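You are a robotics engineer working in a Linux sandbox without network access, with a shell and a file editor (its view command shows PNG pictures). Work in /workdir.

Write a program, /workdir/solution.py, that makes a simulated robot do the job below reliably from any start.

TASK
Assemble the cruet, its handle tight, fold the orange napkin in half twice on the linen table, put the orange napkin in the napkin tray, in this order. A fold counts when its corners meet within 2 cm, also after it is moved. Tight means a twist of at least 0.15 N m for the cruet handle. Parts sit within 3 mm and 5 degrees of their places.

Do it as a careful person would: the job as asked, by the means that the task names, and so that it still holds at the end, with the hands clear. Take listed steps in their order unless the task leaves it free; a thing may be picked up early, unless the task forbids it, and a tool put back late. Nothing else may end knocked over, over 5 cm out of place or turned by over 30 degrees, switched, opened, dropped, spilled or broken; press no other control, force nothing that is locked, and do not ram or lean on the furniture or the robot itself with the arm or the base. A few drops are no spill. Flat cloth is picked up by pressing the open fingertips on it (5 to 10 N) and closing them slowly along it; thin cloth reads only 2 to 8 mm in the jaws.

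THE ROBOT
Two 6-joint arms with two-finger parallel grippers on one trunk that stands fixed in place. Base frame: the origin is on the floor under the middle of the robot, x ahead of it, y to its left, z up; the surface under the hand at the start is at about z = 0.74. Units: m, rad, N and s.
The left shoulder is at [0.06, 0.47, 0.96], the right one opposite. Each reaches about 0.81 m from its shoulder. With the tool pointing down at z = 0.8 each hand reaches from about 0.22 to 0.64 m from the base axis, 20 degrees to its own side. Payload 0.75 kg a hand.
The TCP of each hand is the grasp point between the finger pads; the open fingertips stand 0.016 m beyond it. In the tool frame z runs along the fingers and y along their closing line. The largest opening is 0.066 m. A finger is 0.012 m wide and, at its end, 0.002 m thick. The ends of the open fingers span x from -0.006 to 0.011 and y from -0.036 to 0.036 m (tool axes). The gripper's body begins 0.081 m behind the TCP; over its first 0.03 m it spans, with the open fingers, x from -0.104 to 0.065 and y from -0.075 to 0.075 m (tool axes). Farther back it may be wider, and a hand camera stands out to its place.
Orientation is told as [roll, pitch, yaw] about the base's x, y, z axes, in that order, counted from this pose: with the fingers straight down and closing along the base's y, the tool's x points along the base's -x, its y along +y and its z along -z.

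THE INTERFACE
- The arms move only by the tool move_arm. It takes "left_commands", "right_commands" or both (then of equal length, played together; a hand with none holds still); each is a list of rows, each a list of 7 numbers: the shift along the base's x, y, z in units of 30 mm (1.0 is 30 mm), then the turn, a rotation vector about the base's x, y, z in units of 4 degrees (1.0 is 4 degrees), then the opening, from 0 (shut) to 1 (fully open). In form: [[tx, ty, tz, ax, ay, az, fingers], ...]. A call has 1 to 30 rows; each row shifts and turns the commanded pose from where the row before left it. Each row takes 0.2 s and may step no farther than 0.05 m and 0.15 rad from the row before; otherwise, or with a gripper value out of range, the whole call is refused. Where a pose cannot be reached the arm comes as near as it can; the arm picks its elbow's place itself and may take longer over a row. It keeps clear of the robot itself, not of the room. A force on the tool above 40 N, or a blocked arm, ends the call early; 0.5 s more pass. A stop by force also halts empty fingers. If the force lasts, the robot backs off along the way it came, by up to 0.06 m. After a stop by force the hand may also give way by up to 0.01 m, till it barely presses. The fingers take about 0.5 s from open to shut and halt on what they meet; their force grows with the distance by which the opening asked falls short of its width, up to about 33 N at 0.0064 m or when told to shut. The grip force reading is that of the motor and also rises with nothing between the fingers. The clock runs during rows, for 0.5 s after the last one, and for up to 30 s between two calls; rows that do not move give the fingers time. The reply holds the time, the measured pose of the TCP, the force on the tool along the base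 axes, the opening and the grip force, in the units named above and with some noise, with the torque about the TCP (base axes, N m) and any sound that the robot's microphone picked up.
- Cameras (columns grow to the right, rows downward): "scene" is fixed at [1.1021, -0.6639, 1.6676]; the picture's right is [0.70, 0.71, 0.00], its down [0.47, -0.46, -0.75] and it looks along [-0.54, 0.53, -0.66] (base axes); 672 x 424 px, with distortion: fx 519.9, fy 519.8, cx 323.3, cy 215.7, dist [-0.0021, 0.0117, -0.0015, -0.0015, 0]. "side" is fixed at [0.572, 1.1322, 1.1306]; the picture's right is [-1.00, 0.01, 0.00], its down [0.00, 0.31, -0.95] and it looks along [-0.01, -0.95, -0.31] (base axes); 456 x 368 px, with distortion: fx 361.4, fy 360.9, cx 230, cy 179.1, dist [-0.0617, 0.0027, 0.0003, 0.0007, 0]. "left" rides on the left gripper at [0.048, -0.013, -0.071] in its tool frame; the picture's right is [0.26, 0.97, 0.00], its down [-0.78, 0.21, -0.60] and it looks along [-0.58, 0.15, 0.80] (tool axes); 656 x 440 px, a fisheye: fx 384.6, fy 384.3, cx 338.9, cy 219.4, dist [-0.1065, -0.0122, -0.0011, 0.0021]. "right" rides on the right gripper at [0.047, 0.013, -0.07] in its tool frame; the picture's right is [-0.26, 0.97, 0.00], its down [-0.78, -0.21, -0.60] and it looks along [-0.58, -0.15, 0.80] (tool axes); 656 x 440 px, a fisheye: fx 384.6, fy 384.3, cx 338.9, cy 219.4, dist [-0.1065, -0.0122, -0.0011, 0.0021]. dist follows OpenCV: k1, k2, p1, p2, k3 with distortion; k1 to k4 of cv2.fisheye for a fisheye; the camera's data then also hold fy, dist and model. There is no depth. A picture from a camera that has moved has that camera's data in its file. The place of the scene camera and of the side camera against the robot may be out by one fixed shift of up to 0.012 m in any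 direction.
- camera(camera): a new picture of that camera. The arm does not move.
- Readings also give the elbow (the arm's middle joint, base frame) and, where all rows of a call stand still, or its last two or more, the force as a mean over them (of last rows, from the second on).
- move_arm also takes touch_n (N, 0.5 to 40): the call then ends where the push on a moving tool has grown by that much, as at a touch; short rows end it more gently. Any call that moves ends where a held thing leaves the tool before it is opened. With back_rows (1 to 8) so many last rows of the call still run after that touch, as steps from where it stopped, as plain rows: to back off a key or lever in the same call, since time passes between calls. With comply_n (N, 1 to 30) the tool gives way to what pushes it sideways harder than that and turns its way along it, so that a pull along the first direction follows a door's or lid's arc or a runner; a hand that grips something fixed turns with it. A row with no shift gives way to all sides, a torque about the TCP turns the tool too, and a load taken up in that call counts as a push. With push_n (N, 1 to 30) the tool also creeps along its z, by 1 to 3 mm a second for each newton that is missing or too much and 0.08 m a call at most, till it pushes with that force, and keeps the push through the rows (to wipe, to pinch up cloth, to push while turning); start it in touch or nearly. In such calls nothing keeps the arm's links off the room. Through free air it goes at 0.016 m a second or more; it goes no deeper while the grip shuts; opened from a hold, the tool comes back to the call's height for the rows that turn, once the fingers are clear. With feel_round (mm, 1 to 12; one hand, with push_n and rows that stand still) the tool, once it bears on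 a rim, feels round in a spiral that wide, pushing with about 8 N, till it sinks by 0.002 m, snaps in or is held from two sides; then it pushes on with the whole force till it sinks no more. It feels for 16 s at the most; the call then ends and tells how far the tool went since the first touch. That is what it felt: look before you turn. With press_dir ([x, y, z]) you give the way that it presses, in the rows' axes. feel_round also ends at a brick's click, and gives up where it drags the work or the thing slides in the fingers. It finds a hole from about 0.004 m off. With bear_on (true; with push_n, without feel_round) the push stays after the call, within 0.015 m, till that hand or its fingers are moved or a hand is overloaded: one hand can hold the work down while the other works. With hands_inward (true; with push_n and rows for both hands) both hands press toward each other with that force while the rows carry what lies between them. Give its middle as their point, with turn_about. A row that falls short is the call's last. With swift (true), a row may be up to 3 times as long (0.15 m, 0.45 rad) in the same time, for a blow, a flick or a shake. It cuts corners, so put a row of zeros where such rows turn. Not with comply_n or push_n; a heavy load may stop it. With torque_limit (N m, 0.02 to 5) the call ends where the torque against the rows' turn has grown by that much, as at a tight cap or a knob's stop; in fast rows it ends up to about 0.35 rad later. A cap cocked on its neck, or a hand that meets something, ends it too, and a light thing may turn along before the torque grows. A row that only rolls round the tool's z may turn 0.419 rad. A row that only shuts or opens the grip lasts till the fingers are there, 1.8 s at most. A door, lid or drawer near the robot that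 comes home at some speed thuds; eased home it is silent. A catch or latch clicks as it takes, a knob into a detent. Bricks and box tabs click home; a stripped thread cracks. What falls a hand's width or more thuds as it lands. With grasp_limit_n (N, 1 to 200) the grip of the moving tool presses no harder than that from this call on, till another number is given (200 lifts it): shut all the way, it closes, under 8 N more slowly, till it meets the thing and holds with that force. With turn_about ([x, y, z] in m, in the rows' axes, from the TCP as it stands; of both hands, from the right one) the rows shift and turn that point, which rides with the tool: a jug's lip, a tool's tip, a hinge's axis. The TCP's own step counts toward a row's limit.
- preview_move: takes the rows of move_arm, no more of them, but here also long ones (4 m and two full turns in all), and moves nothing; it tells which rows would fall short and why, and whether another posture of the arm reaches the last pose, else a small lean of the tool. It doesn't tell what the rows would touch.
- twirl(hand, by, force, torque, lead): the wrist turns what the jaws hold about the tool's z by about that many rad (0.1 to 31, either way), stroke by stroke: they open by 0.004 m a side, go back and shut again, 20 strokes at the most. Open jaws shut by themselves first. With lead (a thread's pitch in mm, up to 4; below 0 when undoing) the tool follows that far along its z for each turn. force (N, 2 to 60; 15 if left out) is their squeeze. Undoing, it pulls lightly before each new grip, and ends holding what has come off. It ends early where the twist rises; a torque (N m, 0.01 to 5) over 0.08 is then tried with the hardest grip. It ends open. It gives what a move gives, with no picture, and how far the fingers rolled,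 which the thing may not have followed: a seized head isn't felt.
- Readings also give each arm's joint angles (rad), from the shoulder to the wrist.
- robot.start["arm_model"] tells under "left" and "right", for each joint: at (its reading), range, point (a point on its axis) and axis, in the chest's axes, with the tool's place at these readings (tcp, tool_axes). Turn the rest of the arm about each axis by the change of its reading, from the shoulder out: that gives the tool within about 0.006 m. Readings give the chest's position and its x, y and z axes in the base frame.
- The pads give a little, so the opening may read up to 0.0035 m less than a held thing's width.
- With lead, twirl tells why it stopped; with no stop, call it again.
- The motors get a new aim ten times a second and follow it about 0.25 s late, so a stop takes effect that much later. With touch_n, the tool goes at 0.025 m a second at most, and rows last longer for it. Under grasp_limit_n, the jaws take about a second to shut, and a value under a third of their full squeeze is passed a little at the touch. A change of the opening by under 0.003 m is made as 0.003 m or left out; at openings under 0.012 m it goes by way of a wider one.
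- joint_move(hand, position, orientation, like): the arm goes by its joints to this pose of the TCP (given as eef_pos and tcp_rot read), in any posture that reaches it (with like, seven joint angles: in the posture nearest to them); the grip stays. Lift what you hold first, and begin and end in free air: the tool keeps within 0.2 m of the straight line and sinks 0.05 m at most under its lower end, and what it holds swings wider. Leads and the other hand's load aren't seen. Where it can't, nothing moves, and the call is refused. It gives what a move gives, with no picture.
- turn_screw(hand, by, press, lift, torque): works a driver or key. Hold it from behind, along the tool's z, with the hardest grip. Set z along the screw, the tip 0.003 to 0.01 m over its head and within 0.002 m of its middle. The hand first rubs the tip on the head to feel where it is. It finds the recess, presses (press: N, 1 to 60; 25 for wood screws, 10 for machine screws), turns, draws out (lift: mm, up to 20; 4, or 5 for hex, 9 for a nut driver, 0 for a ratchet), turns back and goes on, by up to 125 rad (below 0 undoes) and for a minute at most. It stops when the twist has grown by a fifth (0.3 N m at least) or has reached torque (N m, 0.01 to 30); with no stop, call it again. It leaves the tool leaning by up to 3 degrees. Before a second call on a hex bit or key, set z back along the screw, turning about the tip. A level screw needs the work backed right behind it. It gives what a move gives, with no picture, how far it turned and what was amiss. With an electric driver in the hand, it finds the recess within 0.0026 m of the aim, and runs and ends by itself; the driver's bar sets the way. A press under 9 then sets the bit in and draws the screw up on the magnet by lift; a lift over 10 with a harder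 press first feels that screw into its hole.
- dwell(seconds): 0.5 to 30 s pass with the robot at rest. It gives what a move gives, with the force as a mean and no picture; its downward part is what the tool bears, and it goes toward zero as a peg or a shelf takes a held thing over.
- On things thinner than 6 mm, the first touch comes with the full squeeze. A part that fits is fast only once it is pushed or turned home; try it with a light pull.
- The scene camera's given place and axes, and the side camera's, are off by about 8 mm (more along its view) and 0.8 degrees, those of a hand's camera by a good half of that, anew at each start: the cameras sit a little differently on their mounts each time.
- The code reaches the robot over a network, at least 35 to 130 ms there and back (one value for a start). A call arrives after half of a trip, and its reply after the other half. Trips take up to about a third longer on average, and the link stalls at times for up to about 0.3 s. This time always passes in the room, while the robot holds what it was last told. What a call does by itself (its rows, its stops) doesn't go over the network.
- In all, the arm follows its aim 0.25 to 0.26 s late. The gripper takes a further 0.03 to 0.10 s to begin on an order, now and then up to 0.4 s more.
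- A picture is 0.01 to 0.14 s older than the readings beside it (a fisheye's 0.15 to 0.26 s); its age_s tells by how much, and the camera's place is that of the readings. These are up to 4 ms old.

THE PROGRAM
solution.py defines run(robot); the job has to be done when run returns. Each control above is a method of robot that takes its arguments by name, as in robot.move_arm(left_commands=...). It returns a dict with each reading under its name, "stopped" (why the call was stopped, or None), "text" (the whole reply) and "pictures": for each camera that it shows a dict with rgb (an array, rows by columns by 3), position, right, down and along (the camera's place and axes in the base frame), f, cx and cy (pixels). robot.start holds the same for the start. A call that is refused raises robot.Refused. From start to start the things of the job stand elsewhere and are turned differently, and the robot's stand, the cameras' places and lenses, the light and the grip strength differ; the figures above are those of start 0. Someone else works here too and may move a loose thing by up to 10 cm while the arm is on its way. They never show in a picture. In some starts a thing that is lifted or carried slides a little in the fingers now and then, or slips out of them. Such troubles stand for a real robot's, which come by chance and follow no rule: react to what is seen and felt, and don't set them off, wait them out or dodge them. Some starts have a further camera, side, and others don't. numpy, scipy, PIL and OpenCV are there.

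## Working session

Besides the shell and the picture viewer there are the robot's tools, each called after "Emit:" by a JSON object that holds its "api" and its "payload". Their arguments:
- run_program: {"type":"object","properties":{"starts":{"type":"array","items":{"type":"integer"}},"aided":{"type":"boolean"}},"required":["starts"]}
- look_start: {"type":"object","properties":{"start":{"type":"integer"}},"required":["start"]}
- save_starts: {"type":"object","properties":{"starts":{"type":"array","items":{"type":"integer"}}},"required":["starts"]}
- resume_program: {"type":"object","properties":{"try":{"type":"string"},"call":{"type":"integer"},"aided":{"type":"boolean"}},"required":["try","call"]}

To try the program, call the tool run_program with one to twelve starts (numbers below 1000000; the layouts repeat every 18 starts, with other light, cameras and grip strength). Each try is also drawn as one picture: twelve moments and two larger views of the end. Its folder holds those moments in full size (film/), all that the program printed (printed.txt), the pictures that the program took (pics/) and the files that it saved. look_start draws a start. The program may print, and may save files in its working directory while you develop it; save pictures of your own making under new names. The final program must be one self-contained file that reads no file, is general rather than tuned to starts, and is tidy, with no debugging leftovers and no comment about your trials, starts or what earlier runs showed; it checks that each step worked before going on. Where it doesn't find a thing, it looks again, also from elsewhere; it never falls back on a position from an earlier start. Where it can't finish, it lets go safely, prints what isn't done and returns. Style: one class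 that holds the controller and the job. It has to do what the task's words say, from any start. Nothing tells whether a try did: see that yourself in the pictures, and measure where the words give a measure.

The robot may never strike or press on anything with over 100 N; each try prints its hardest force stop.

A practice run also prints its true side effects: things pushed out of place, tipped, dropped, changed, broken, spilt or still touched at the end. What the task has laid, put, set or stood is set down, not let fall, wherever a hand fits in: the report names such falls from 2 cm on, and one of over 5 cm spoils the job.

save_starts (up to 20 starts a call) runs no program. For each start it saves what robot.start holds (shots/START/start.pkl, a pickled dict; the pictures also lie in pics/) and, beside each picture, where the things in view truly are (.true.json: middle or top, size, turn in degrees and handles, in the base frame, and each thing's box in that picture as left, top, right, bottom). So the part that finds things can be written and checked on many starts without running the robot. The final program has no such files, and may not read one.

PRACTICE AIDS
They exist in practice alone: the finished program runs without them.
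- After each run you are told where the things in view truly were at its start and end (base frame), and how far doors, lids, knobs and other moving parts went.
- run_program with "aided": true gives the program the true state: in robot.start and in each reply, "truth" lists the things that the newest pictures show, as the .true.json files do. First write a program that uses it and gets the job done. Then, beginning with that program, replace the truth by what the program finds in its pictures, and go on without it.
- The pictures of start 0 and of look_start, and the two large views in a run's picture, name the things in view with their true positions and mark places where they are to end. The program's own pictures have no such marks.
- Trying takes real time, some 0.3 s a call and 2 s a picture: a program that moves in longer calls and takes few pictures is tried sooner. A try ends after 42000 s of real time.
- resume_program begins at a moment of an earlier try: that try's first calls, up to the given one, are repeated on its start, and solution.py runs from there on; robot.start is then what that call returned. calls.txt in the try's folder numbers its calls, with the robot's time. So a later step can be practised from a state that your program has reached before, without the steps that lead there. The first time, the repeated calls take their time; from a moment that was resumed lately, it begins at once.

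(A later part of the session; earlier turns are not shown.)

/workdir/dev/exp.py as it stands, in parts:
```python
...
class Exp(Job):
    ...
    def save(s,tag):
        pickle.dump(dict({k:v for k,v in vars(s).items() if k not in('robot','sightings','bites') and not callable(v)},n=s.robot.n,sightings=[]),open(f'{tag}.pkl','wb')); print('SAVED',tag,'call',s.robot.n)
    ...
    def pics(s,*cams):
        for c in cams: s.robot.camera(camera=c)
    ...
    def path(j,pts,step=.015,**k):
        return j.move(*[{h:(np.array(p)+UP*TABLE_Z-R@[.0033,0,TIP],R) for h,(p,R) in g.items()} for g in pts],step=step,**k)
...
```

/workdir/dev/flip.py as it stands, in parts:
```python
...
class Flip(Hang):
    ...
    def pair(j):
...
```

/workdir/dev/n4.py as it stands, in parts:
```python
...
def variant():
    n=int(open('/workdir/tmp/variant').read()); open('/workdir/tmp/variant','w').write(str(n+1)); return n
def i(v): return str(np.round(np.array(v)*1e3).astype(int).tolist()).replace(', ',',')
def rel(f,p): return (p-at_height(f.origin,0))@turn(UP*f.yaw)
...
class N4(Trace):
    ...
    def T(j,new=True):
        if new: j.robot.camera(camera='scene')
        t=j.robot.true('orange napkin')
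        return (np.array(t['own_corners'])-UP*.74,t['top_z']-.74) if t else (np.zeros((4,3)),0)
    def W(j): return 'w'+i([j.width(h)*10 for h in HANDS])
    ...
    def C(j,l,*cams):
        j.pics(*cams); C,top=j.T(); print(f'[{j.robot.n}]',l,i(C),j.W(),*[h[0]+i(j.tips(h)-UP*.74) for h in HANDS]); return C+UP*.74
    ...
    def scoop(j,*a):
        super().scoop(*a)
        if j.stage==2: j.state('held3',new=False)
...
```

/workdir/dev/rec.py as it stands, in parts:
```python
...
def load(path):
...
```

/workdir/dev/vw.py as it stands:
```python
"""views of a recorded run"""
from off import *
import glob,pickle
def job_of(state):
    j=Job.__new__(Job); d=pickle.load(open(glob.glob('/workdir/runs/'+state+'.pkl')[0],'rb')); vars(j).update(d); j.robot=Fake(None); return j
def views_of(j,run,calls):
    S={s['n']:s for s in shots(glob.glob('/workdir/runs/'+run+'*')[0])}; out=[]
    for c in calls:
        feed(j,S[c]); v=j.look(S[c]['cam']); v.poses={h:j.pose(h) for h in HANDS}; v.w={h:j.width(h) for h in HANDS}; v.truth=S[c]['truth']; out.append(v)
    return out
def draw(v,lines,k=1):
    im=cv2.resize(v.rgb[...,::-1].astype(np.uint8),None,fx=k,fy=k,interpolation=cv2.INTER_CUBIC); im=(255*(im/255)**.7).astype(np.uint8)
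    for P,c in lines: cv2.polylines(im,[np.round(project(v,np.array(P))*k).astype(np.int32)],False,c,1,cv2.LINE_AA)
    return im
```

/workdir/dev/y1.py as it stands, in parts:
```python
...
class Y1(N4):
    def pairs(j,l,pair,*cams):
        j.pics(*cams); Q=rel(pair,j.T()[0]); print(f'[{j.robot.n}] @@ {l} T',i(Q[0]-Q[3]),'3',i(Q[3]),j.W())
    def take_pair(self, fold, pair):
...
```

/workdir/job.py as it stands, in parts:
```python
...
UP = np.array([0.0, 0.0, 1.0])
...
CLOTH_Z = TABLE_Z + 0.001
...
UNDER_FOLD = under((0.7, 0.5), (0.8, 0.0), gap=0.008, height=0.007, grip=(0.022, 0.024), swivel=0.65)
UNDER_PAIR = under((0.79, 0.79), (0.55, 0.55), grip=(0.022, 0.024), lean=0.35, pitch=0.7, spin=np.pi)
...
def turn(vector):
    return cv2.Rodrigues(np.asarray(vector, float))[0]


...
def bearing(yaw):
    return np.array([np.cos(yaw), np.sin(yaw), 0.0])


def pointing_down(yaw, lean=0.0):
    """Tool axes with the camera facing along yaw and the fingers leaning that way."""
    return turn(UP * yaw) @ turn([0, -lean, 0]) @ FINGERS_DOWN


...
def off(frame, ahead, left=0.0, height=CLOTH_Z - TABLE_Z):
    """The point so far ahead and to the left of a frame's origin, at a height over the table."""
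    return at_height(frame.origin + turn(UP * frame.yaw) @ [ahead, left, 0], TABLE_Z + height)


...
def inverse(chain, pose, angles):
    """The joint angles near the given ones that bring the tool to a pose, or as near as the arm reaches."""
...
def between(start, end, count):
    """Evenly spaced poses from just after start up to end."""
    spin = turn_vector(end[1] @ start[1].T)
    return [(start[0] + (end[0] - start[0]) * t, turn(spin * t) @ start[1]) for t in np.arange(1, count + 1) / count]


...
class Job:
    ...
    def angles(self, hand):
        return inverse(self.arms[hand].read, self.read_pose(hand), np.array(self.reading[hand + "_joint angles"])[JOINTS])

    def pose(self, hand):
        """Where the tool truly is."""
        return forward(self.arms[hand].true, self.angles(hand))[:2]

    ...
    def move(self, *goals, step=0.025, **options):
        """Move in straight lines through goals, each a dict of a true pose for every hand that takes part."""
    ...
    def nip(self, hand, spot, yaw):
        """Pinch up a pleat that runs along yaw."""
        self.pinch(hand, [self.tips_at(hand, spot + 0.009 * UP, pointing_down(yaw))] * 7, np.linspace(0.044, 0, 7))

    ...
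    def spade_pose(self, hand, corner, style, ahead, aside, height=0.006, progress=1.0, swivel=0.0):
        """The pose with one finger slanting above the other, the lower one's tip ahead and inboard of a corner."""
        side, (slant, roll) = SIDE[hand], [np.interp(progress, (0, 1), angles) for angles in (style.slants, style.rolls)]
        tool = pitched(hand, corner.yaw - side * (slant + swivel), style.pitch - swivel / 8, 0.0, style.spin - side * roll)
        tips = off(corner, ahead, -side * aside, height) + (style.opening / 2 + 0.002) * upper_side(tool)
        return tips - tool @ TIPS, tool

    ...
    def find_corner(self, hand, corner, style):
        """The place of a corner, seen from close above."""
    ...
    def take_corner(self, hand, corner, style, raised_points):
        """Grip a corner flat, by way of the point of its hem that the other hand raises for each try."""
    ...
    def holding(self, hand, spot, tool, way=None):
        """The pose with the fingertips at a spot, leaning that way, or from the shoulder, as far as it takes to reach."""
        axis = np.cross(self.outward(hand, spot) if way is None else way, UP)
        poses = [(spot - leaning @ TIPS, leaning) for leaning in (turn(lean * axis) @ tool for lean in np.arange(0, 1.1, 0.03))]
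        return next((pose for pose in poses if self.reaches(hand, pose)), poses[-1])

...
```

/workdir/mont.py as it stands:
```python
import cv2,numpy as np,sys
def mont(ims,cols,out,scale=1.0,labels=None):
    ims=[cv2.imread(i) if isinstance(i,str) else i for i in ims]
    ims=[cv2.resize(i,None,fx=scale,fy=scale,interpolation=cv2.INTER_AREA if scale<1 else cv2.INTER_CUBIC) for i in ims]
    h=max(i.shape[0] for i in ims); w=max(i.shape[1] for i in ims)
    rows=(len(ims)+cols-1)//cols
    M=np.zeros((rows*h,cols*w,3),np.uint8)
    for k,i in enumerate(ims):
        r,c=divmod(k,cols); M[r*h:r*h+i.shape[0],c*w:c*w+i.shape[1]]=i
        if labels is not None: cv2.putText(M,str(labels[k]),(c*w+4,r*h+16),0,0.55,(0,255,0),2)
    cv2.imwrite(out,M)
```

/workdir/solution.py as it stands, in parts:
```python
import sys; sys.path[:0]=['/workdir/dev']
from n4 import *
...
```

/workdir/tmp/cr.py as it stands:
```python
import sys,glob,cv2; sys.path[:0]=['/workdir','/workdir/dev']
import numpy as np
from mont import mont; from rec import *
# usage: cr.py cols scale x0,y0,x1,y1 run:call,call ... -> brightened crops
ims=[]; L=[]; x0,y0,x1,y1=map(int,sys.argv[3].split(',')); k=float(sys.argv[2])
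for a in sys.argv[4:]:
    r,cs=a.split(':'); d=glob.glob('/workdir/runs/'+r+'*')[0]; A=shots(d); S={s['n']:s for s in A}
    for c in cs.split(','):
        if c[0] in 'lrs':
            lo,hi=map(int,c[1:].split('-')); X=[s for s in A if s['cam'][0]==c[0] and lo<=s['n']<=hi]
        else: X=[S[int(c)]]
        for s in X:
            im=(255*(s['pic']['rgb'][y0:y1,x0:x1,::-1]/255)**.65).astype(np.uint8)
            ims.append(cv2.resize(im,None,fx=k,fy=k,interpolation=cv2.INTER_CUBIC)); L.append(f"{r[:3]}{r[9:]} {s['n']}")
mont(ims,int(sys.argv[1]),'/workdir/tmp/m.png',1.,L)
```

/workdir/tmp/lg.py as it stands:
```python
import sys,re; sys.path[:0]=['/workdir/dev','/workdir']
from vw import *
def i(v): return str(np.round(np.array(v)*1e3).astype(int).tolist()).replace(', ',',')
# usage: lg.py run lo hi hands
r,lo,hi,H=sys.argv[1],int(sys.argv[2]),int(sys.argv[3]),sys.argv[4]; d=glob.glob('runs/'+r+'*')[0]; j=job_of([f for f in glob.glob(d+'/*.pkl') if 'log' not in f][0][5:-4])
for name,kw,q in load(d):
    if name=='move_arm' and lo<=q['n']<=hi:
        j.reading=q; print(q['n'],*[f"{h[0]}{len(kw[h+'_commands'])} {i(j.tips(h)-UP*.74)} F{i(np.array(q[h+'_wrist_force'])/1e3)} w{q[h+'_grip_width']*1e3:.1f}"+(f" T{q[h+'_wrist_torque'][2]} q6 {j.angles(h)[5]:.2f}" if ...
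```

View /workdir/tmp/m.png

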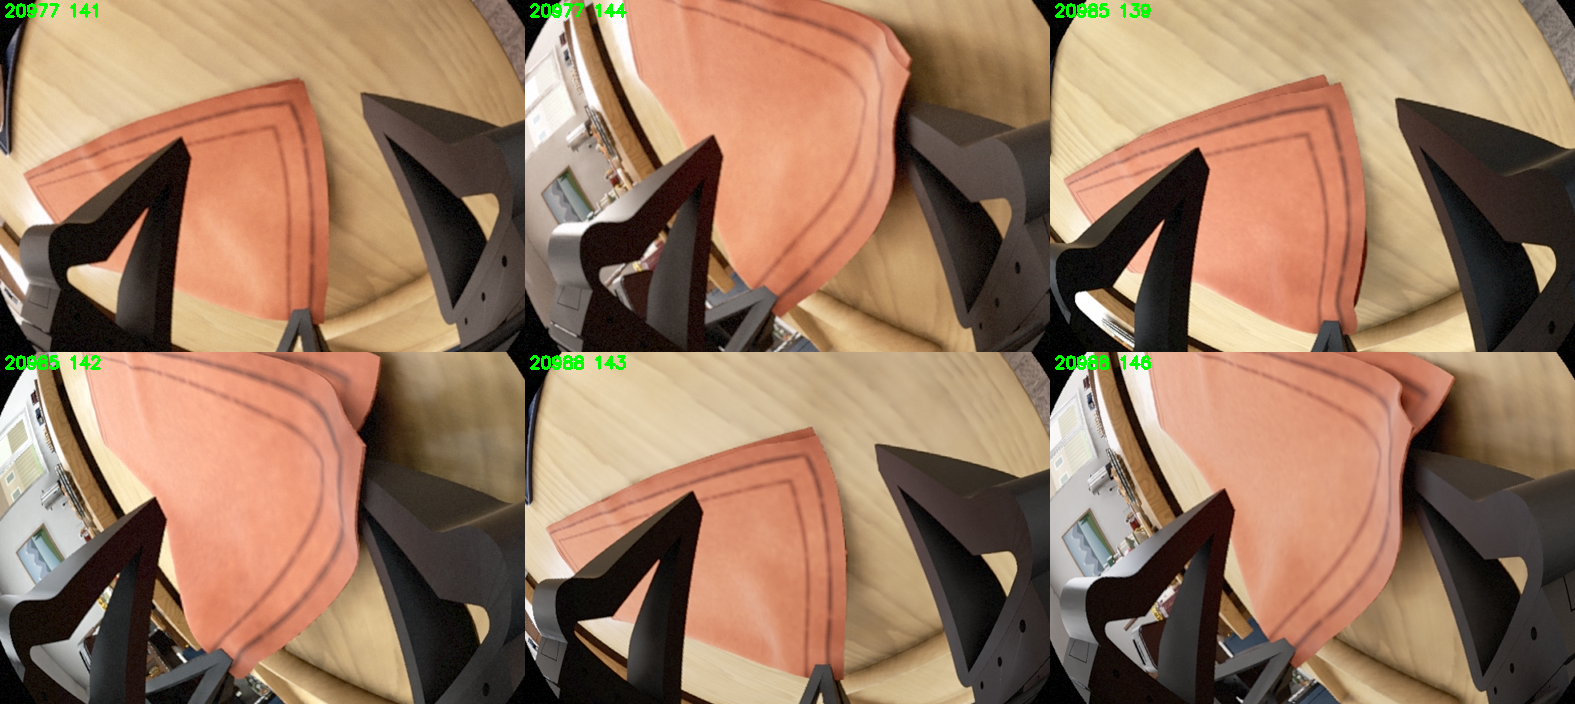

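```bash
cd /workdir
cat dev/tr.py | head -60; cat > tmp/x5.py <<'E'
import sys; sys.path[:0]=['/workdir/dev']
from n4 import *
class Stop(Exception): pass
class Y(N4):
    def assemble_cruet(j): pass
    def take_pair(j,fold,pair):
        v=variant()%2; print('VARIANT',v)
        fold.origin=j.find_corner('left',fold,UNDER_PAIR); yaw=fold.yaw+np.pi/2
        S=lambda l:print(f'[{j.robot.n}] @',l,j.W(),i(rel(fold,j.T()[0])-[[0,-.177,0],[.354,-.177,0],[.354,-.177,0],[0,-.177,0]]),i(j.T(False)[1]))
        S('flat')
        if v==0: j.nip('left',off(fold,.032,-.004),yaw); edge=.012
        else: j.scoop('left',off(fold,.034,-.004),yaw,(.01,.05)); edge=.002
        S('shut'); j.pics('left')
        top,tool=off(fold,.025+edge/2,-.028,.058),turn(-.8*bearing(fold.yaw))@pointing_down(yaw)
        j.move({'left':j.holding('left',top,tool)},step=.015); S('lift'); j.pics('left')
        pair.origin=j.take_corner('right',pair,UNDER_FOLD,repeat(top-edge*bearing(fold.yaw)-.02*bearing(yaw))).origin; S('held')
    def take_fold(j,fold,pair):
        j.args=fold,pair; j.save('pair'); C=j.T()[0]; print('PAIR',i((C[0]-C[3])@turn(UP*fold.yaw)),j.W()); raise Stop
    def set_down(j):
        if j.stage: print('FAIL',sys.exc_info()[1]); j.pics('left','right'); raise Stop
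        super().set_down()
def run(robot):
    try: Y(robot).run()
    except Stop: pass
E
cp tmp/x5.py solution.py; echo 0 > tmp/variant
```

```text
"""Exp with a trace of the job's steps (out.txt) and of true movements of things"""
from exp import *
import job,traceback,time
FULL=dict(column='cruet column',handle='cruet handle',mustard='mustard pot',oregano='oregano pot',pepper='pepper pot',salt='salt pot',stand='cruet stand')
def mm(v): return '('+' '.join(f'{x*1000:.1f}' for x in v)+')'
def short(x):
    if isinstance(x,(bool,np.bool_,str,int)) or x is None: return str(x)[:70]
    if isinstance(x,(float,np.floating)): return f'{x:.3f}'
    if isinstance(x,np.ndarray) and x.shape==(3,): return mm(x)
    if isinstance(x,Record) and hasattr(x,'support'): return f'fit{mm(x.place)} s{x.support:.2f} n{x.count} c{getattr(x,"colour",0):.2f}'
    if isinstance(x,Record) and hasattr(x,'twist'): return f'{"S" if x.reached else "-"} {x.twist:.2f}'
    if isinstance(x,Record) and hasattr(x,'torque'): return str(x.torque)
    return ''
class Trace(Exp):
    last={}; depth=0
    def rel(s,n):
        a,b=s.robot.true(FULL[n]),s.robot.true(FULL['stand'])
        if not(a and b): return ''
        f=lambda t:at_height(t['centre'],t['foot_top_z'][0])
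        return f"true{mm(f(a)-f(b)-turn(UP*np.radians(b['yaw']+90))@PARTS[n].seat)} tilt{a['tilt']}"
    def watch(s):
        for t in s.robot.truth or []:
            if 'centre' in t and 'bread' not in t['name']:
                c=np.array(t['centre']); o=s.last.get(t['name'])
                if o is None or norm(c-o[0])>.012 or abs(t.get('tilt',0)-o[1])>4:
                    if o is not None and (t['name'] not in s.busy or abs(t.get('tilt',0)-o[1])>4): print(f'  !! [{s.robot.n}]',t['name'],mm(o[0]),'->',mm(c),t.get('yaw'),'tilt',t.get('tilt'))
                    s.last[t['name']]=c,t.get('tilt',0)
    busy=()
    def play(s,*a,**k):
        r=super().play(*a,**k)
        extra=[x for x in s.reading['text'].split('\n') if not x.startswith(('left_','right_','chest','t:','left joints allow','right joints allow','stop'))]
        if r or extra: print(f'  ** [{s.robot.n}]',(r or '')[:110],*extra)
        s.watch(); return r
    def look(s,c):
        v=super().look(c); s.watch(); return v
    def search_part(s,*a):
        s.lastfit=super().search_part(*a); return s.lastfit
def traced(name,extra=None,save=False):
    def f(s,*a,**k):
        n0=s.robot.n
        if save: s.save(f'{name}{n0}')
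        if name=='insert': s.busy=(FULL[a[0]],)
        r=getattr(super(Trace,s),name)(*a,**k)
        if name=='sits': s.busy=()
        print(f'[{n0}-{s.robot.n}]',name,*filter(None,map(short,a)),'->',short(r),extra(s,*a) if extra else ''); return r
    setattr(Trace,name,f)
traced('pick',lambda s,n:f'w{s.width("right")} {short(s.lastfit)}'); traced('insert',lambda s,n:mm(s.held_pose()[0]-s.seat(n))); traced('put_back'); traced('wiggle'); traced('take_stock')
traced('sight_held',lambda s,v,n:f'held{mm(s.held[0])} pitch{np.degrees(s.held[1][0,2]):.1f} seen{mm(s.held_pose()[0]-s.seat(n))} {s.rel(n)}')
traced('sits',lambda s,n:f'seen{mm(s.places[n]-s.seat(n))} {s.rel(n)}')
traced('is_down'); traced('turn_handle',lambda s,*a:f'w{s.width("right")}'); traced('tighten',lambda s:(s.look('right') and 0,s.rel('handle'),[(t['centre'],t['yaw']) for t in map(s.robot.true,('cruet handle','cruet stand')) if t]),save=True)
traced('fit_part',save=True)
```

Emit:
{"api": "run_program", "payload": {"starts": [80,81,85,88], "aided": true}}

```text
start 80: the program ran to its end; ended at 217 s after 163 calls; force stops 0; side effects: dinner napkin is still touched; picture: runs/210_start80/film.png
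truly, at the start (base frame, m): salt pot middle [0.355, -0.272, 0.775], turned -90.0 degrees; pepper pot middle [0.355, -0.342, 0.775], turned -90.0 degrees; oregano pot middle [0.433, -0.45, 0.775], turned -90.0 degrees; mustard pot middle [0.352, -0.418, 0.775], turned -90.0 degrees; cruet column middle [0.5, -0.45, 0.771], turned -90.0 degrees; cruet handle middle [0.55, -0.42, 0.764], turned -90.0 degrees; orange napkin middle [0.472, -0.046, 0.741], its own corners [[0.296, 0.134, 0.741], [0.296, -0.222, 0.741], [0.647, -0.221, 0.741], [0.647, 0.125, 0.741]], 97% lying open; linen table top [0.545, -0.02, 0.74], turned -90.0 degrees; napkin tray top [0.445, 0.32, 0.745], turned -90.0 degrees; cruet tray middle [0.445, -0.36, 0.746], turned -90.0 degrees; cruet stand middle [0.489, -0.324, 0.783], turned -90.0 degrees; napkin tray middle [0.445, 0.32, 0.755], turned -90.0 degrees
truly, at the end (base frame, m): salt pot middle [0.355, -0.272, 0.775], turned -90.0 degrees; pepper pot middle [0.355, -0.342, 0.775], turned -90.0 degrees; oregano pot middle [0.433, -0.45, 0.775], turned -90.0 degrees; mustard pot middle [0.352, -0.418, 0.775], turned -90.0 degrees; cruet column middle [0.5, -0.45, 0.771], turned -90.0 degrees; cruet handle middle [0.55, -0.42, 0.764], turned -90.0 degrees; orange napkin middle [0.493, -0.057, 0.749], its own corners [[0.318, -0.025, 0.778], [0.592, -0.225, 0.742], [0.592, -0.224, 0.741], [0.318, -0.028, 0.778]], 46% lying open; linen table top [0.545, -0.02, 0.74], turned -90.0 degrees; napkin tray top [0.445, 0.32, 0.745], turned -90.0 degrees; napkin tray middle [0.445, 0.32, 0.755], turned -90.0 degrees; cruet stand middle [0.489, -0.324, 0.783], turned -90.0 degrees; cruet tray middle [0.445, -0.36, 0.746], turned -90.0 degrees

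start 81: the program ran to its end; ended at 214 s after 167 calls; force stops 0; side effects: dinner napkin is still touched; picture: runs/210_start81/film.png
truly, at the start (base frame, m): salt pot middle [0.355, -0.272, 0.775], turned -90.0 degrees; pepper pot middle [0.355, -0.342, 0.775], turned -90.0 degrees; oregano pot middle [0.433, -0.45, 0.775], turned -90.0 degrees; mustard pot middle [0.352, -0.418, 0.775], turned -90.0 degrees; cruet column middle [0.5, -0.45, 0.771], turned -90.0 degrees; cruet handle middle [0.55, -0.42, 0.764], turned -90.0 degrees; orange napkin middle [0.502, -0.036, 0.741], its own corners [[0.314, 0.132, 0.741], [0.338, -0.223, 0.741], [0.688, -0.2, 0.741], [0.666, 0.146, 0.741]], 97% lying open; linen table top [0.545, -0.02, 0.74], turned -90.0 degrees; napkin tray top [0.445, 0.32, 0.745], turned -90.0 degrees; cruet stand middle [0.489, -0.324, 0.783], turned -90.0 degrees; cruet tray middle [0.445, -0.36, 0.746], turned -90.0 degrees; napkin tray middle [0.445, 0.32, 0.755], turned -90.0 degrees
truly, at the end (base frame, m): salt pot middle [0.355, -0.272, 0.775], turned -90.0 degrees; pepper pot middle [0.355, -0.342, 0.775], turned -90.0 degrees; oregano pot middle [0.433, -0.45, 0.775], turned -90.0 degrees; mustard pot middle [0.352, -0.418, 0.775], turned -90.0 degrees; cruet column middle [0.5, -0.45, 0.771], turned -90.0 degrees; cruet handle middle [0.55, -0.42, 0.764], turned -90.0 degrees; orange napkin middle [0.504, -0.021, 0.751], its own corners [[0.323, 0.038, 0.741], [0.594, -0.189, 0.741], [0.605, -0.19, 0.741], [0.32, 0.023, 0.741]], 46% lying open; linen table top [0.545, -0.02, 0.74], turned -90.0 degrees; napkin tray top [0.445, 0.32, 0.745], turned -90.0 degrees; napkin tray middle [0.445,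 0.32, 0.755], turned -90.0 degrees; cruet stand middle [0.489, -0.324, 0.783], turned -90.0 degrees; cruet tray middle [0.445, -0.36, 0.746], turned -90.0 degrees

start 85: the program ran to its end; ended at 211 s after 161 calls; force stops 0; side effects: dinner napkin is still touched; picture: runs/210_start85/film.png
truly, at the start (base frame, m): salt pot middle [0.355, -0.272, 0.775], turned -90.0 degrees; pepper pot middle [0.355, -0.342, 0.775], turned -90.0 degrees; oregano pot middle [0.433, -0.45, 0.775], turned -90.0 degrees; mustard pot middle [0.352, -0.418, 0.775], turned -90.0 degrees; cruet column middle [0.5, -0.45, 0.771], turned -90.0 degrees; cruet handle middle [0.55, -0.42, 0.764], turned -90.0 degrees; orange napkin middle [0.399, -0.019, 0.741], its own corners [[0.197, 0.132, 0.741], [0.252, -0.22, 0.741], [0.599, -0.165, 0.741], [0.546, 0.177, 0.741]], 98% lying open; linen table top [0.545, -0.02, 0.74], turned -90.0 degrees; napkin tray top [0.445, 0.32, 0.745], turned -90.0 degrees; cruet tray middle [0.445, -0.36, 0.746], turned -90.0 degrees; cruet stand middle [0.489, -0.324, 0.783], turned -90.0 degrees; napkin tray middle [0.445, 0.32, 0.755], turned -90.0 degrees
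truly, at the end (base frame, m): salt pot middle [0.355, -0.272, 0.775], turned -90.0 degrees; pepper pot middle [0.355, -0.342, 0.775], turned -90.0 degrees; oregano pot middle [0.433, -0.45, 0.775], turned -90.0 degrees; mustard pot middle [0.352, -0.418, 0.775], turned -90.0 degrees; cruet column middle [0.5, -0.45, 0.771], turned -90.0 degrees; cruet handle middle [0.55, -0.42, 0.764], turned -90.0 degrees; orange napkin middle [0.504, -0.031, 0.752], its own corners [[0.33, 0.035, 0.741], [0.591, -0.203, 0.741], [0.594, -0.204, 0.741], [0.33, 0.033, 0.741]], 46% lying open; linen table top [0.545, -0.02, 0.74], turned -90.0 degrees; napkin tray top [0.445, 0.32, 0.745], turned -90.0 degrees; napkin tray middle [0.445, 0.32, 0.755], turned -90.0 degrees; cruet stand middle [0.489, -0.324, 0.783], turned -90.0 degrees; cruet tray middle [0.445, -0.36, 0.746], turned -90.0 degrees

start 88: the program ran to its end; ended at 206 s after 149 calls; force stops 0; side effects: dinner napkin is still touched; picture: runs/210_start88/film.png
truly, at the start (base frame, m): salt pot middle [0.355, -0.272, 0.775], turned -90.0 degrees; pepper pot middle [0.355, -0.342, 0.775], turned -90.0 degrees; oregano pot middle [0.433, -0.45, 0.775], turned -90.0 degrees; mustard pot middle [0.352, -0.418, 0.775], turned -90.0 degrees; cruet column middle [0.5, -0.45, 0.771], turned -90.0 degrees; cruet handle middle [0.55, -0.42, 0.764], turned -90.0 degrees; orange napkin middle [0.471, -0.002, 0.741], its own corners [[0.286, 0.169, 0.741], [0.304, -0.187, 0.741], [0.654, -0.168, 0.741], [0.638, 0.178, 0.741]], 97% lying open; linen table top [0.545, -0.02, 0.74], turned -90.0 degrees; napkin tray top [0.445, 0.32, 0.745], turned -90.0 degrees; cruet tray middle [0.445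, -0.36, 0.746], turned -90.0 degrees; cruet stand middle [0.489, -0.324, 0.783], turned -90.0 degrees
truly, at the end (base frame, m): salt pot middle [0.355, -0.272, 0.775], turned -90.0 degrees; pepper pot middle [0.355, -0.342, 0.775], turned -90.0 degrees; oregano pot middle [0.433, -0.45, 0.775], turned -90.0 degrees; mustard pot middle [0.352, -0.418, 0.775], turned -90.0 degrees; cruet column middle [0.5, -0.45, 0.771], turned -90.0 degrees; cruet handle middle [0.55, -0.42, 0.764], turned -90.0 degrees; orange napkin middle [0.495, -0.026, 0.748], its own corners [[0.317, 0.007, 0.773], [0.592, -0.193, 0.741], [0.595, -0.195, 0.741], [0.304, 0.01, 0.741]], 48% lying open; linen table top [0.545, -0.02, 0.74], turned -90.0 degrees; napkin tray top [0.445, 0.32, 0.745], turned -90.0 degrees; napkin tray middle [0.445, 0.32, 0.755], turned -90.0 degrees; cruet stand middle [0.489, -0.324, 0.783], turned -90.0 degrees; cruet tray middle [0.445, -0.36, 0.746], turned -90.0 degrees
```

```bash
cd /workdir; for d in runs/210_*; do echo $d; sed -n '/VARIANT/,$p' $d/out.txt | grep -v -E "unmoved|SAVED|shut w.* l $" | cut -c1-120; done
```

```text
runs/210_start80
VARIANT 1
[137] fit 1.15 moved [-1,1] 50 true
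[137] @ flat w[657,395] [[6,2,2],[4,1,1],[2,2,1],[3,5,1]] 5
[148] @ shut w[20,395] [[0,9,2],[0,3,2],[0,4,1],[-1,9,1]] 28
[151] @ lift w[19,395] [[-5,17,2],[-4,9,2],[-5,9,1],[-7,16,1]] 86
[155] fit 1.08 moved [-18,15] -100 true 0[5,1] 3[2,-1]
[158] margin 28 moved 0 tip [22,22,7] 0[15,-12,29] 3[18,-14,25]
[160] shut w[19,19] r 0[5,0,-39] 3[8,0,-39]
[161] @ held w[19,19] [[8,13,38],[-7,8,2],[-7,9,1],[10,11,38]] 79
PAIR [-2,2,0] w[19,19]
runs/210_start81
VARIANT 0
[131] fit 1.12 moved [-1,7] 0 true
[131] @ flat w[660,396] [[2,-2,1],[-5,-4,1],[4,3,1],[5,-1,1]] 14
[142] @ shut w[15,396] [[-13,11,1],[-14,6,1],[-5,12,1],[-7,12,1]] 21
[145] @ lift w[15,396] [[-20,26,1],[-19,13,1],[-10,19,1],[-12,16,1]] 77
[149] fit 0.95 moved [-27,18] -100 true 0[-1,7] 3[8,-2]
[152] margin 19 moved 0 tip [21,24,8] 0[-3,11,1] 3[8,0,1]
[154] shut w[15,0] r 
[158] fit 0.92 moved [-1,1] 200 true 0[1,10] 3[9,-3]
[161] margin 20 moved 0 tip [21,22,8] 0[-1,10,1] 3[10,-1,1]
[163] shut w[15,0] r 
FAIL a corner of the napkin could not be gripped
runs/210_start85
VARIANT 1
[122] fit 1.08 moved [-4,5] 25 true
[122] @ flat w[659,398] [[1,0,2],[-2,2,1],[0,3,1],[1,2,1]] 5
[132] @ shut w[20,398] [[-6,11,1],[-5,5,1],[-3,5,1],[-4,11,1]] 17
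[135] @ lift w[20,398] [[-14,33,1],[-15,9,1],[-13,11,1],[-12,32,1]] 84
[139] fit 1.06 moved [-20,36] -225 true 0[-1,-2] 3[1,-2]
[144] margin 13 moved 9 tip [20,28,18] 0[0,9,1] 3[1,8,1]
[146] shut w[20,0] r 
[150] fit 1.10 moved [0,9] 125 true 0[0,1] 3[1,-1]
[155] margin 13 moved 9 tip [21,28,16] 0[0,10,1] 3[1,8,1]
[157] shut w[20,0] r 
FAIL a corner of the napkin could not be gripped
runs/210_start88
VARIANT 0
[124] fit 1.13 moved [-2,4] 0 true
[124] @ flat w[660,403] [[3,5,2],[-3,3,1],[-1,5,1],[1,4,1]] 5
[134] @ shut w[13,403] [[-9,12,1],[-12,14,1],[-9,14,1],[-9,12,1]] 18
[137] @ lift w[13,403] [[-12,15,2],[-15,18,1],[-12,19,1],[-11,5,1]] 77
[141] fit 1.09 moved [-21,1] 25 true 0[-1,12] 3[0,3]
[144] margin 21 moved 0 tip [23,25,7] 0[10,-2,28] 3[-2,3,1]
[146] shut w[13,18] r 0[-9,1,-34]
[147] @ held w[13,18] [[-2,9,33],[-16,20,1],[-12,20,1],[-14,3,1]] 77
PAIR [12,6,32] w[13,18]
```

```bash
cd /workdir; rm -f tmp/m.png; python3 tmp/cr.py 4 .62 0,0,656,440 210_start80:l148-153,r154-159 210_start85:l132-137,r138-143 210_start88:l134-139,r140-145
```

```text
(no output)
```

View /workdir/tmp/m.png

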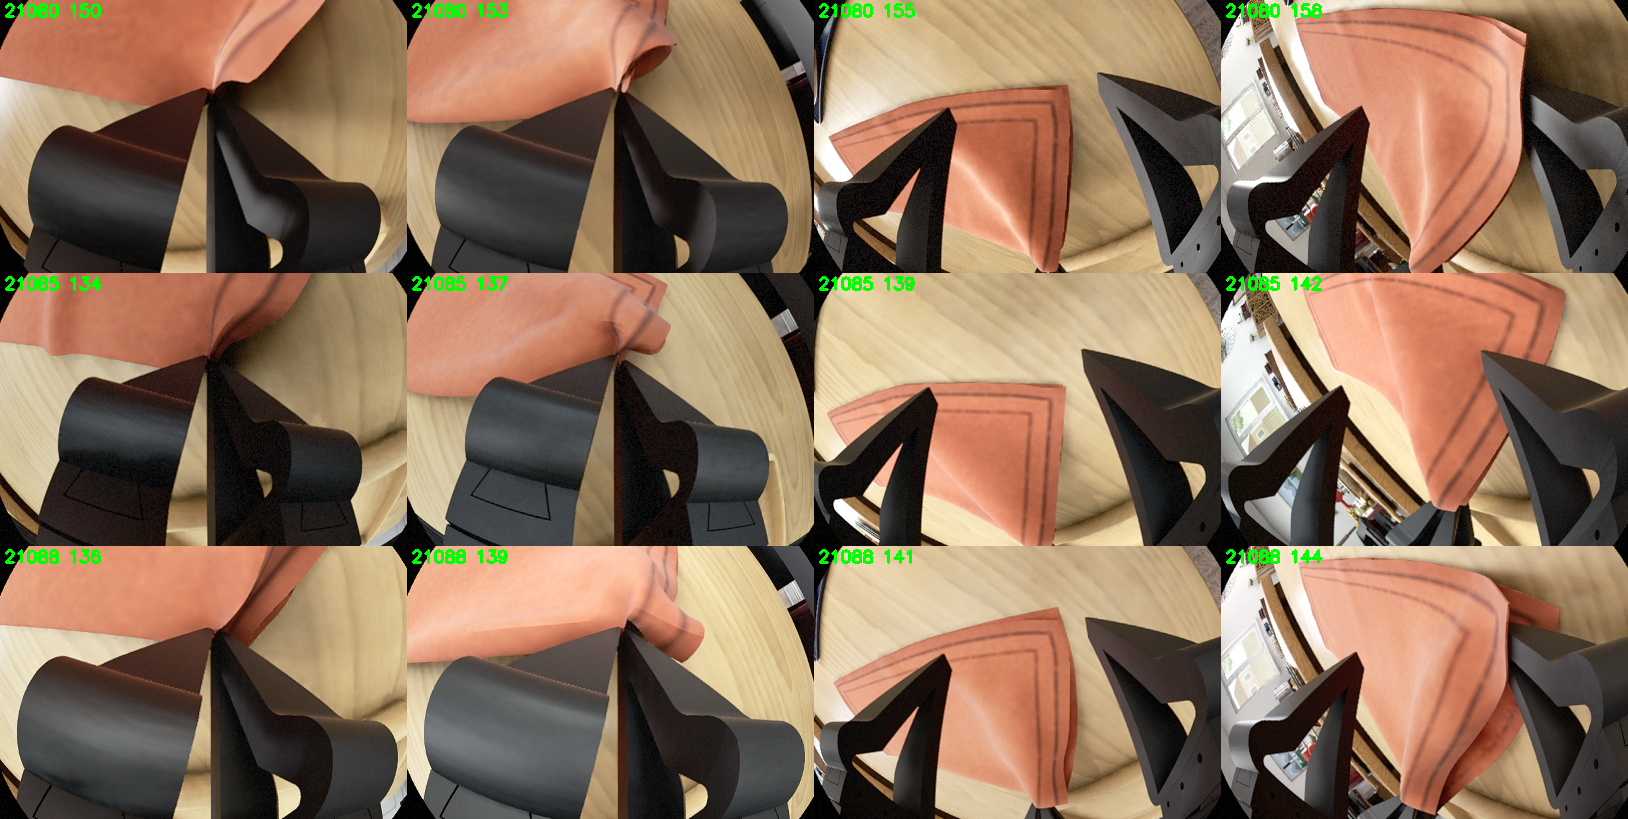

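```bash
cd /workdir && python3 tmp/lg.py 210_start85 138 146 r | cut -c1-200; python3 tmp/lg.py 210_start80 154 160 r| cut -c1-200; python3 tmp/lg.py 209_start85 138 146 r| cut -c1-200; python3 tmp/lg.py 210_start85 121 136 l | cut -c1-200; grep -n "def pitched" -A8 src/20_geom.py
```

```text
138 r10 [317,-14,60] F[-6,-14,2] w65.5 
140 r11 [403,63,97] F[-7,-19,3] w59.7 
141 r18 [384,24,64] F[-1,-5,-3] w59.7 
143 r9 [376,14,40] F[4,8,1] w59.7 
145 r7 [379,25,29] F[5,14,-7] w59.7 
146 r12 [355,23,8] F[1,3,3] w0.0 
154 r9 [305,-42,60] F[-5,-12,1] w65.5 
156 r10 [388,47,23] F[-7,-17,4] w59.5 
157 r15 [358,-24,29] F[6,13,-7] w59.5 
159 r7 [363,-9,28] F[3,6,-6] w59.5 
160 r12 [341,-14,8] F[3,3,4] w1.9 
138 r10 [311,-14,60] F[-6,-14,1] w65.9 
140 r10 [384,75,22] F[-7,-20,5] w60.1 
141 r16 [359,-9,30] F[4,14,-7] w60.1 
143 r3 [354,-15,30] F[4,15,-7] w60.1 
145 r7 [353,0,29] F[3,10,-8] w60.1 
146 r12 [335,-9,11] F[2,4,5] w2.3 
121 l18 [434,140,61] F[-9,5,3] w65.9 
124 l5 [427,134,70] F[-9,9,1] w65.9 
127 l4 [425,137,12] F[-1,3,4] w65.9 
128 l6 [427,134,10] F[-8,8,4] w65.9 
129 l5 [428,133,0] F[-8,7,5] w65.9 
130 l2 [429,133,1] F[-10,9,9] w65.9 
131 l14 [455,112,1] F[-9,8,8] w2.0 
135 l9 [431,99,58] F[-12,6,4] w2.0 
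50:def pitched(hand, yaw, pitch, lean=0.0, spin=0.0):
51-    """Tool axes that close along yaw, with the fingers pitched that way and leaning toward the other hand.
52-
53-    The camera faces the other hand too, unless the tool is spun about the fingers."""
54-    return turn(-pitch * bearing(yaw + np.pi / 2)) @ pointing_down(yaw - SIDE[hand] * np.pi / 2, lean) @ turn(spin * UP)
55-
56-
57-def upper_side(tool):
58-    """The way from the lower finger to the upper one."""
```

```bash
cd /workdir && cat > tmp/k1.py <<'E'
import sys; sys.path[:0]=['/workdir/dev','/workdir']
from vw import *
import job
j=job_of('210_start85/fold1'); j.reading=None
import pickle
with open('/workdir/runs/210_start85/log.pkl','rb') as fh:
    while True:
        x=pickle.load(fh)
        if x[0] not in('note','start') and x[2]['n']==138: j.reading=x[2]; break
arm=j.arms['right']; print(np.round(j.angles('right'),2))
for o in ((.32,0.),(.30,.01)):
  for dy in (0,-.1,-.2,-.3,-.4,-.5):
    c=Record(origin=np.array([*o,CLOTH_Z]),yaw=-.63+dy); a=j.angles('right'); p=j.pose('right'); out=[]
    for pt in ((-.02,.1,.035,0),(.018,.11,.007,0),(.018,.07,.006,.67),(.022,.024),(.022,.024,.006,1.,.65)):
        q=j.spade_pose('right',c,UNDER_FOLD,*pt)
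        for s in between(p,q,10): a=inverse(arm.true,s,a)
        p=q; out.append(' '.join(f'{v:5.2f}' for v in a[2:]))
    print(dy,' | '.join(out))
E
python3 tmp/k1.py
```

```text
[ 1.1  0.8  1.2 -0.1  1.2  0.2]
0  0.99 -0.86  1.02  0.83 |  0.98 -0.89  0.94  0.83 |  1.04 -0.88  1.05  0.42 |  1.24 -0.92  1.04  0.31 |  1.59 -1.08  0.45 -0.03
-0.1  0.89 -0.83  1.12  0.85 |  0.92 -0.87  1.03  0.86 |  0.97 -0.85  1.14  0.45 |  1.18 -0.87  1.13  0.34 |  1.56 -1.06  0.53  0.03
-0.2  0.79 -0.81  1.22  0.87 |  0.86 -0.84  1.12  0.90 |  0.89 -0.82  1.23  0.48 |  1.11 -0.83  1.22  0.37 |  1.53 -1.02  0.61  0.08
-0.3  0.67 -0.79  1.32  0.89 |  0.80 -0.82  1.20  0.93 |  0.81 -0.80  1.32  0.51 |  1.03 -0.79  1.31  0.40 |  1.50 -0.99  0.69  0.13
-0.4  0.53 -0.77  1.44  0.90 |  0.73 -0.80  1.29  0.97 |  0.73 -0.77  1.41  0.54 |  0.95 -0.76  1.40  0.43 |  1.46 -0.95  0.77  0.17
-0.5  0.43 -0.76  1.53  0.92 |  0.67 -0.78  1.37  1.00 |  0.63 -0.75  1.51  0.56 |  0.86 -0.72  1.49  0.46 |  1.42 -0.91  0.85  0.21
0  0.95 -0.85  1.06  0.84 |  0.96 -0.88  0.98  0.84 |  1.01 -0.87  1.08  0.44 |  1.22 -0.90  1.08  0.33 |  1.58 -1.08  0.48 -0.00
-0.1  0.86 -0.82  1.16  0.86 |  0.90 -0.86  1.06  0.88 |  0.94 -0.84  1.17  0.47 |  1.15 -0.86  1.17  0.35 |  1.55 -1.05  0.56  0.05
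-0.2  0.75 -0.80  1.26  0.88 |  0.84 -0.84  1.15  0.91 |  0.87 -0.81  1.26  0.49 |  1.08 -0.82  1.26  0.38 |  1.52 -1.01  0.64  0.10
-0.3  0.63 -0.78  1.37  0.90 |  0.78 -0.82  1.24  0.95 |  0.78 -0.79  1.35  0.52 |  1.00 -0.78  1.34  0.41 |  1.49 -0.97  0.72  0.15
-0.4  0.46 -0.76  1.49  0.90 |  0.71 -0.79  1.32  0.98 |  0.70 -0.76  1.45  0.55 |  0.92 -0.74  1.43  0.44 |  1.45 -0.94  0.80  0.19
-0.5  0.43 -0.75  1.56  0.95 |  0.65 -0.77  1.41  1.02 |  0.60 -0.74  1.54  0.58 |  0.83 -0.71  1.53  0.47 |  1.41 -0.90  0.88  0.23
```

```bash
cd /workdir && cat > tmp/k2.py <<'E'
import sys,pickle,numpy as np
with open('/workdir/runs/210_start85/log.pkl','rb') as fh:
    while True:
        x=pickle.load(fh)
        if x[0] not in('note','start') and x[2]['n'] in(140,141):
            print(np.round(np.cumsum(np.array(x[1]['right_commands'])[:,:3]*30,0))[::2].tolist()); print(x[2]['right_joint angles'],x[2]['stopped'])
            if x[2]['n']==141: break
E
python3 tmp/k2.py; grep -n "^def inverse" -A22 src/20_geom.py; grep -n "^def overreach" -A10 src/20_geom.py; grep -n "def reaches" -A8 src/30_control.py
```

```text
[[9.0, 11.0, -1.0], [28.0, 30.0, -4.0], [46.0, 51.0, -6.0], [65.0, 71.0, 25.0], [78.0, 70.0, 36.0], [81.0, 72.0, 36.0]]
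[1.232, 1.227, 0.0, 0.396, -0.771, 1.471, 0.897] None
[[2.0, -1.0, -1.0], [8.0, -3.0, -1.0], [14.0, -5.0, -1.0], [21.0, -8.0, -1.0], [28.0, -10.0, -0.0], [12.0, -12.0, -3.0], [1.0, -16.0, -4.0], [-11.0, -20.0, -5.0], [-25.0, -30.0, -26.0]]
[1.234, 1.229, 0.0, 0.492, -0.73, 1.585, 0.262] None
90:def inverse(chain, pose, angles):
91-    """The joint angles near the given ones that bring the tool to a pose, or as near as the arm reaches."""
92-    pose = pose[0] - overreach(chain, pose, 0.993), pose[1]
93-    for _ in range(30):
94-        tcp, tool, axes, points = forward(chain, angles)
95-        error = np.r_[pose[0] - tcp, turn_vector(pose[1] @ tool.T)]
96-        if np.abs(error).max() < 1e-6:
97-            break
98-        slope = np.c_[np.cross(axes, tcp - points), axes].T
99-        step = np.linalg.solve(slope.T @ slope + 1e-5 * np.eye(6), slope.T @ error)
100-        angles = angles + step / max(1.0, np.abs(step).max() / 0.3)
101-    return angles
102-
103-
104-def with_errors(chain, errors):
105-    """A chain with offsets of its six joints, a shift of its tool at rest and a tilt of its base."""
106-    bent = Record(**{**vars(chain), "rest": chain.rest - errors[:6]})
107-    tilt = turn([*errors[9:11], 0])
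108-    shift = chain.tcp + errors[6:9] - tilt @ forward(bent, chain.rest)[0]
109-    return Record(rest=bent.rest, points=chain.points @ tilt.T + shift, axes=chain.axes @ tilt.T,
110-                  tcp=tilt @ chain.tcp + shift, tool=tilt @ chain.tool)
111-
112-
83:def overreach(chain, pose, stretch):
84-    """By how much a pose takes the wrist beyond a share of the arm's length."""
85-    shoulder, elbow, wrist = chain.points[[1, 2, 4]]
86-    way = pose[0] + pose[1] @ chain.tool.T @ (wrist - chain.tcp) - shoulder
87-    return unit(way) * max(0.0, norm(way) - stretch * (norm(elbow - shoulder) + norm(wrist - elbow)))
88-
89-
90-def inverse(chain, pose, angles):
91-    """The joint angles near the given ones that bring the tool to a pose, or as near as the arm reaches."""
92-    pose = pose[0] - overreach(chain, pose, 0.993), pose[1]
93-    for _ in range(30):
52:    def reaches(self, hand, pose):
53-        arm = self.arms[hand]
54-        if overreach(arm.true, pose, 0.98).any():
55-            return False
56-        angles = inverse(arm.true, pose, self.angles(hand))
57-        return np.minimum(angles - arm.ranges[:, 0], arm.ranges[:, 1] - angles).min() > 0.025
58-
59-    def tips_at(self, hand, place, tool, axis=None):
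60-        """The pose with the fingertips at a place; to reach it the tool leans about an axis, or its closing line."""
```

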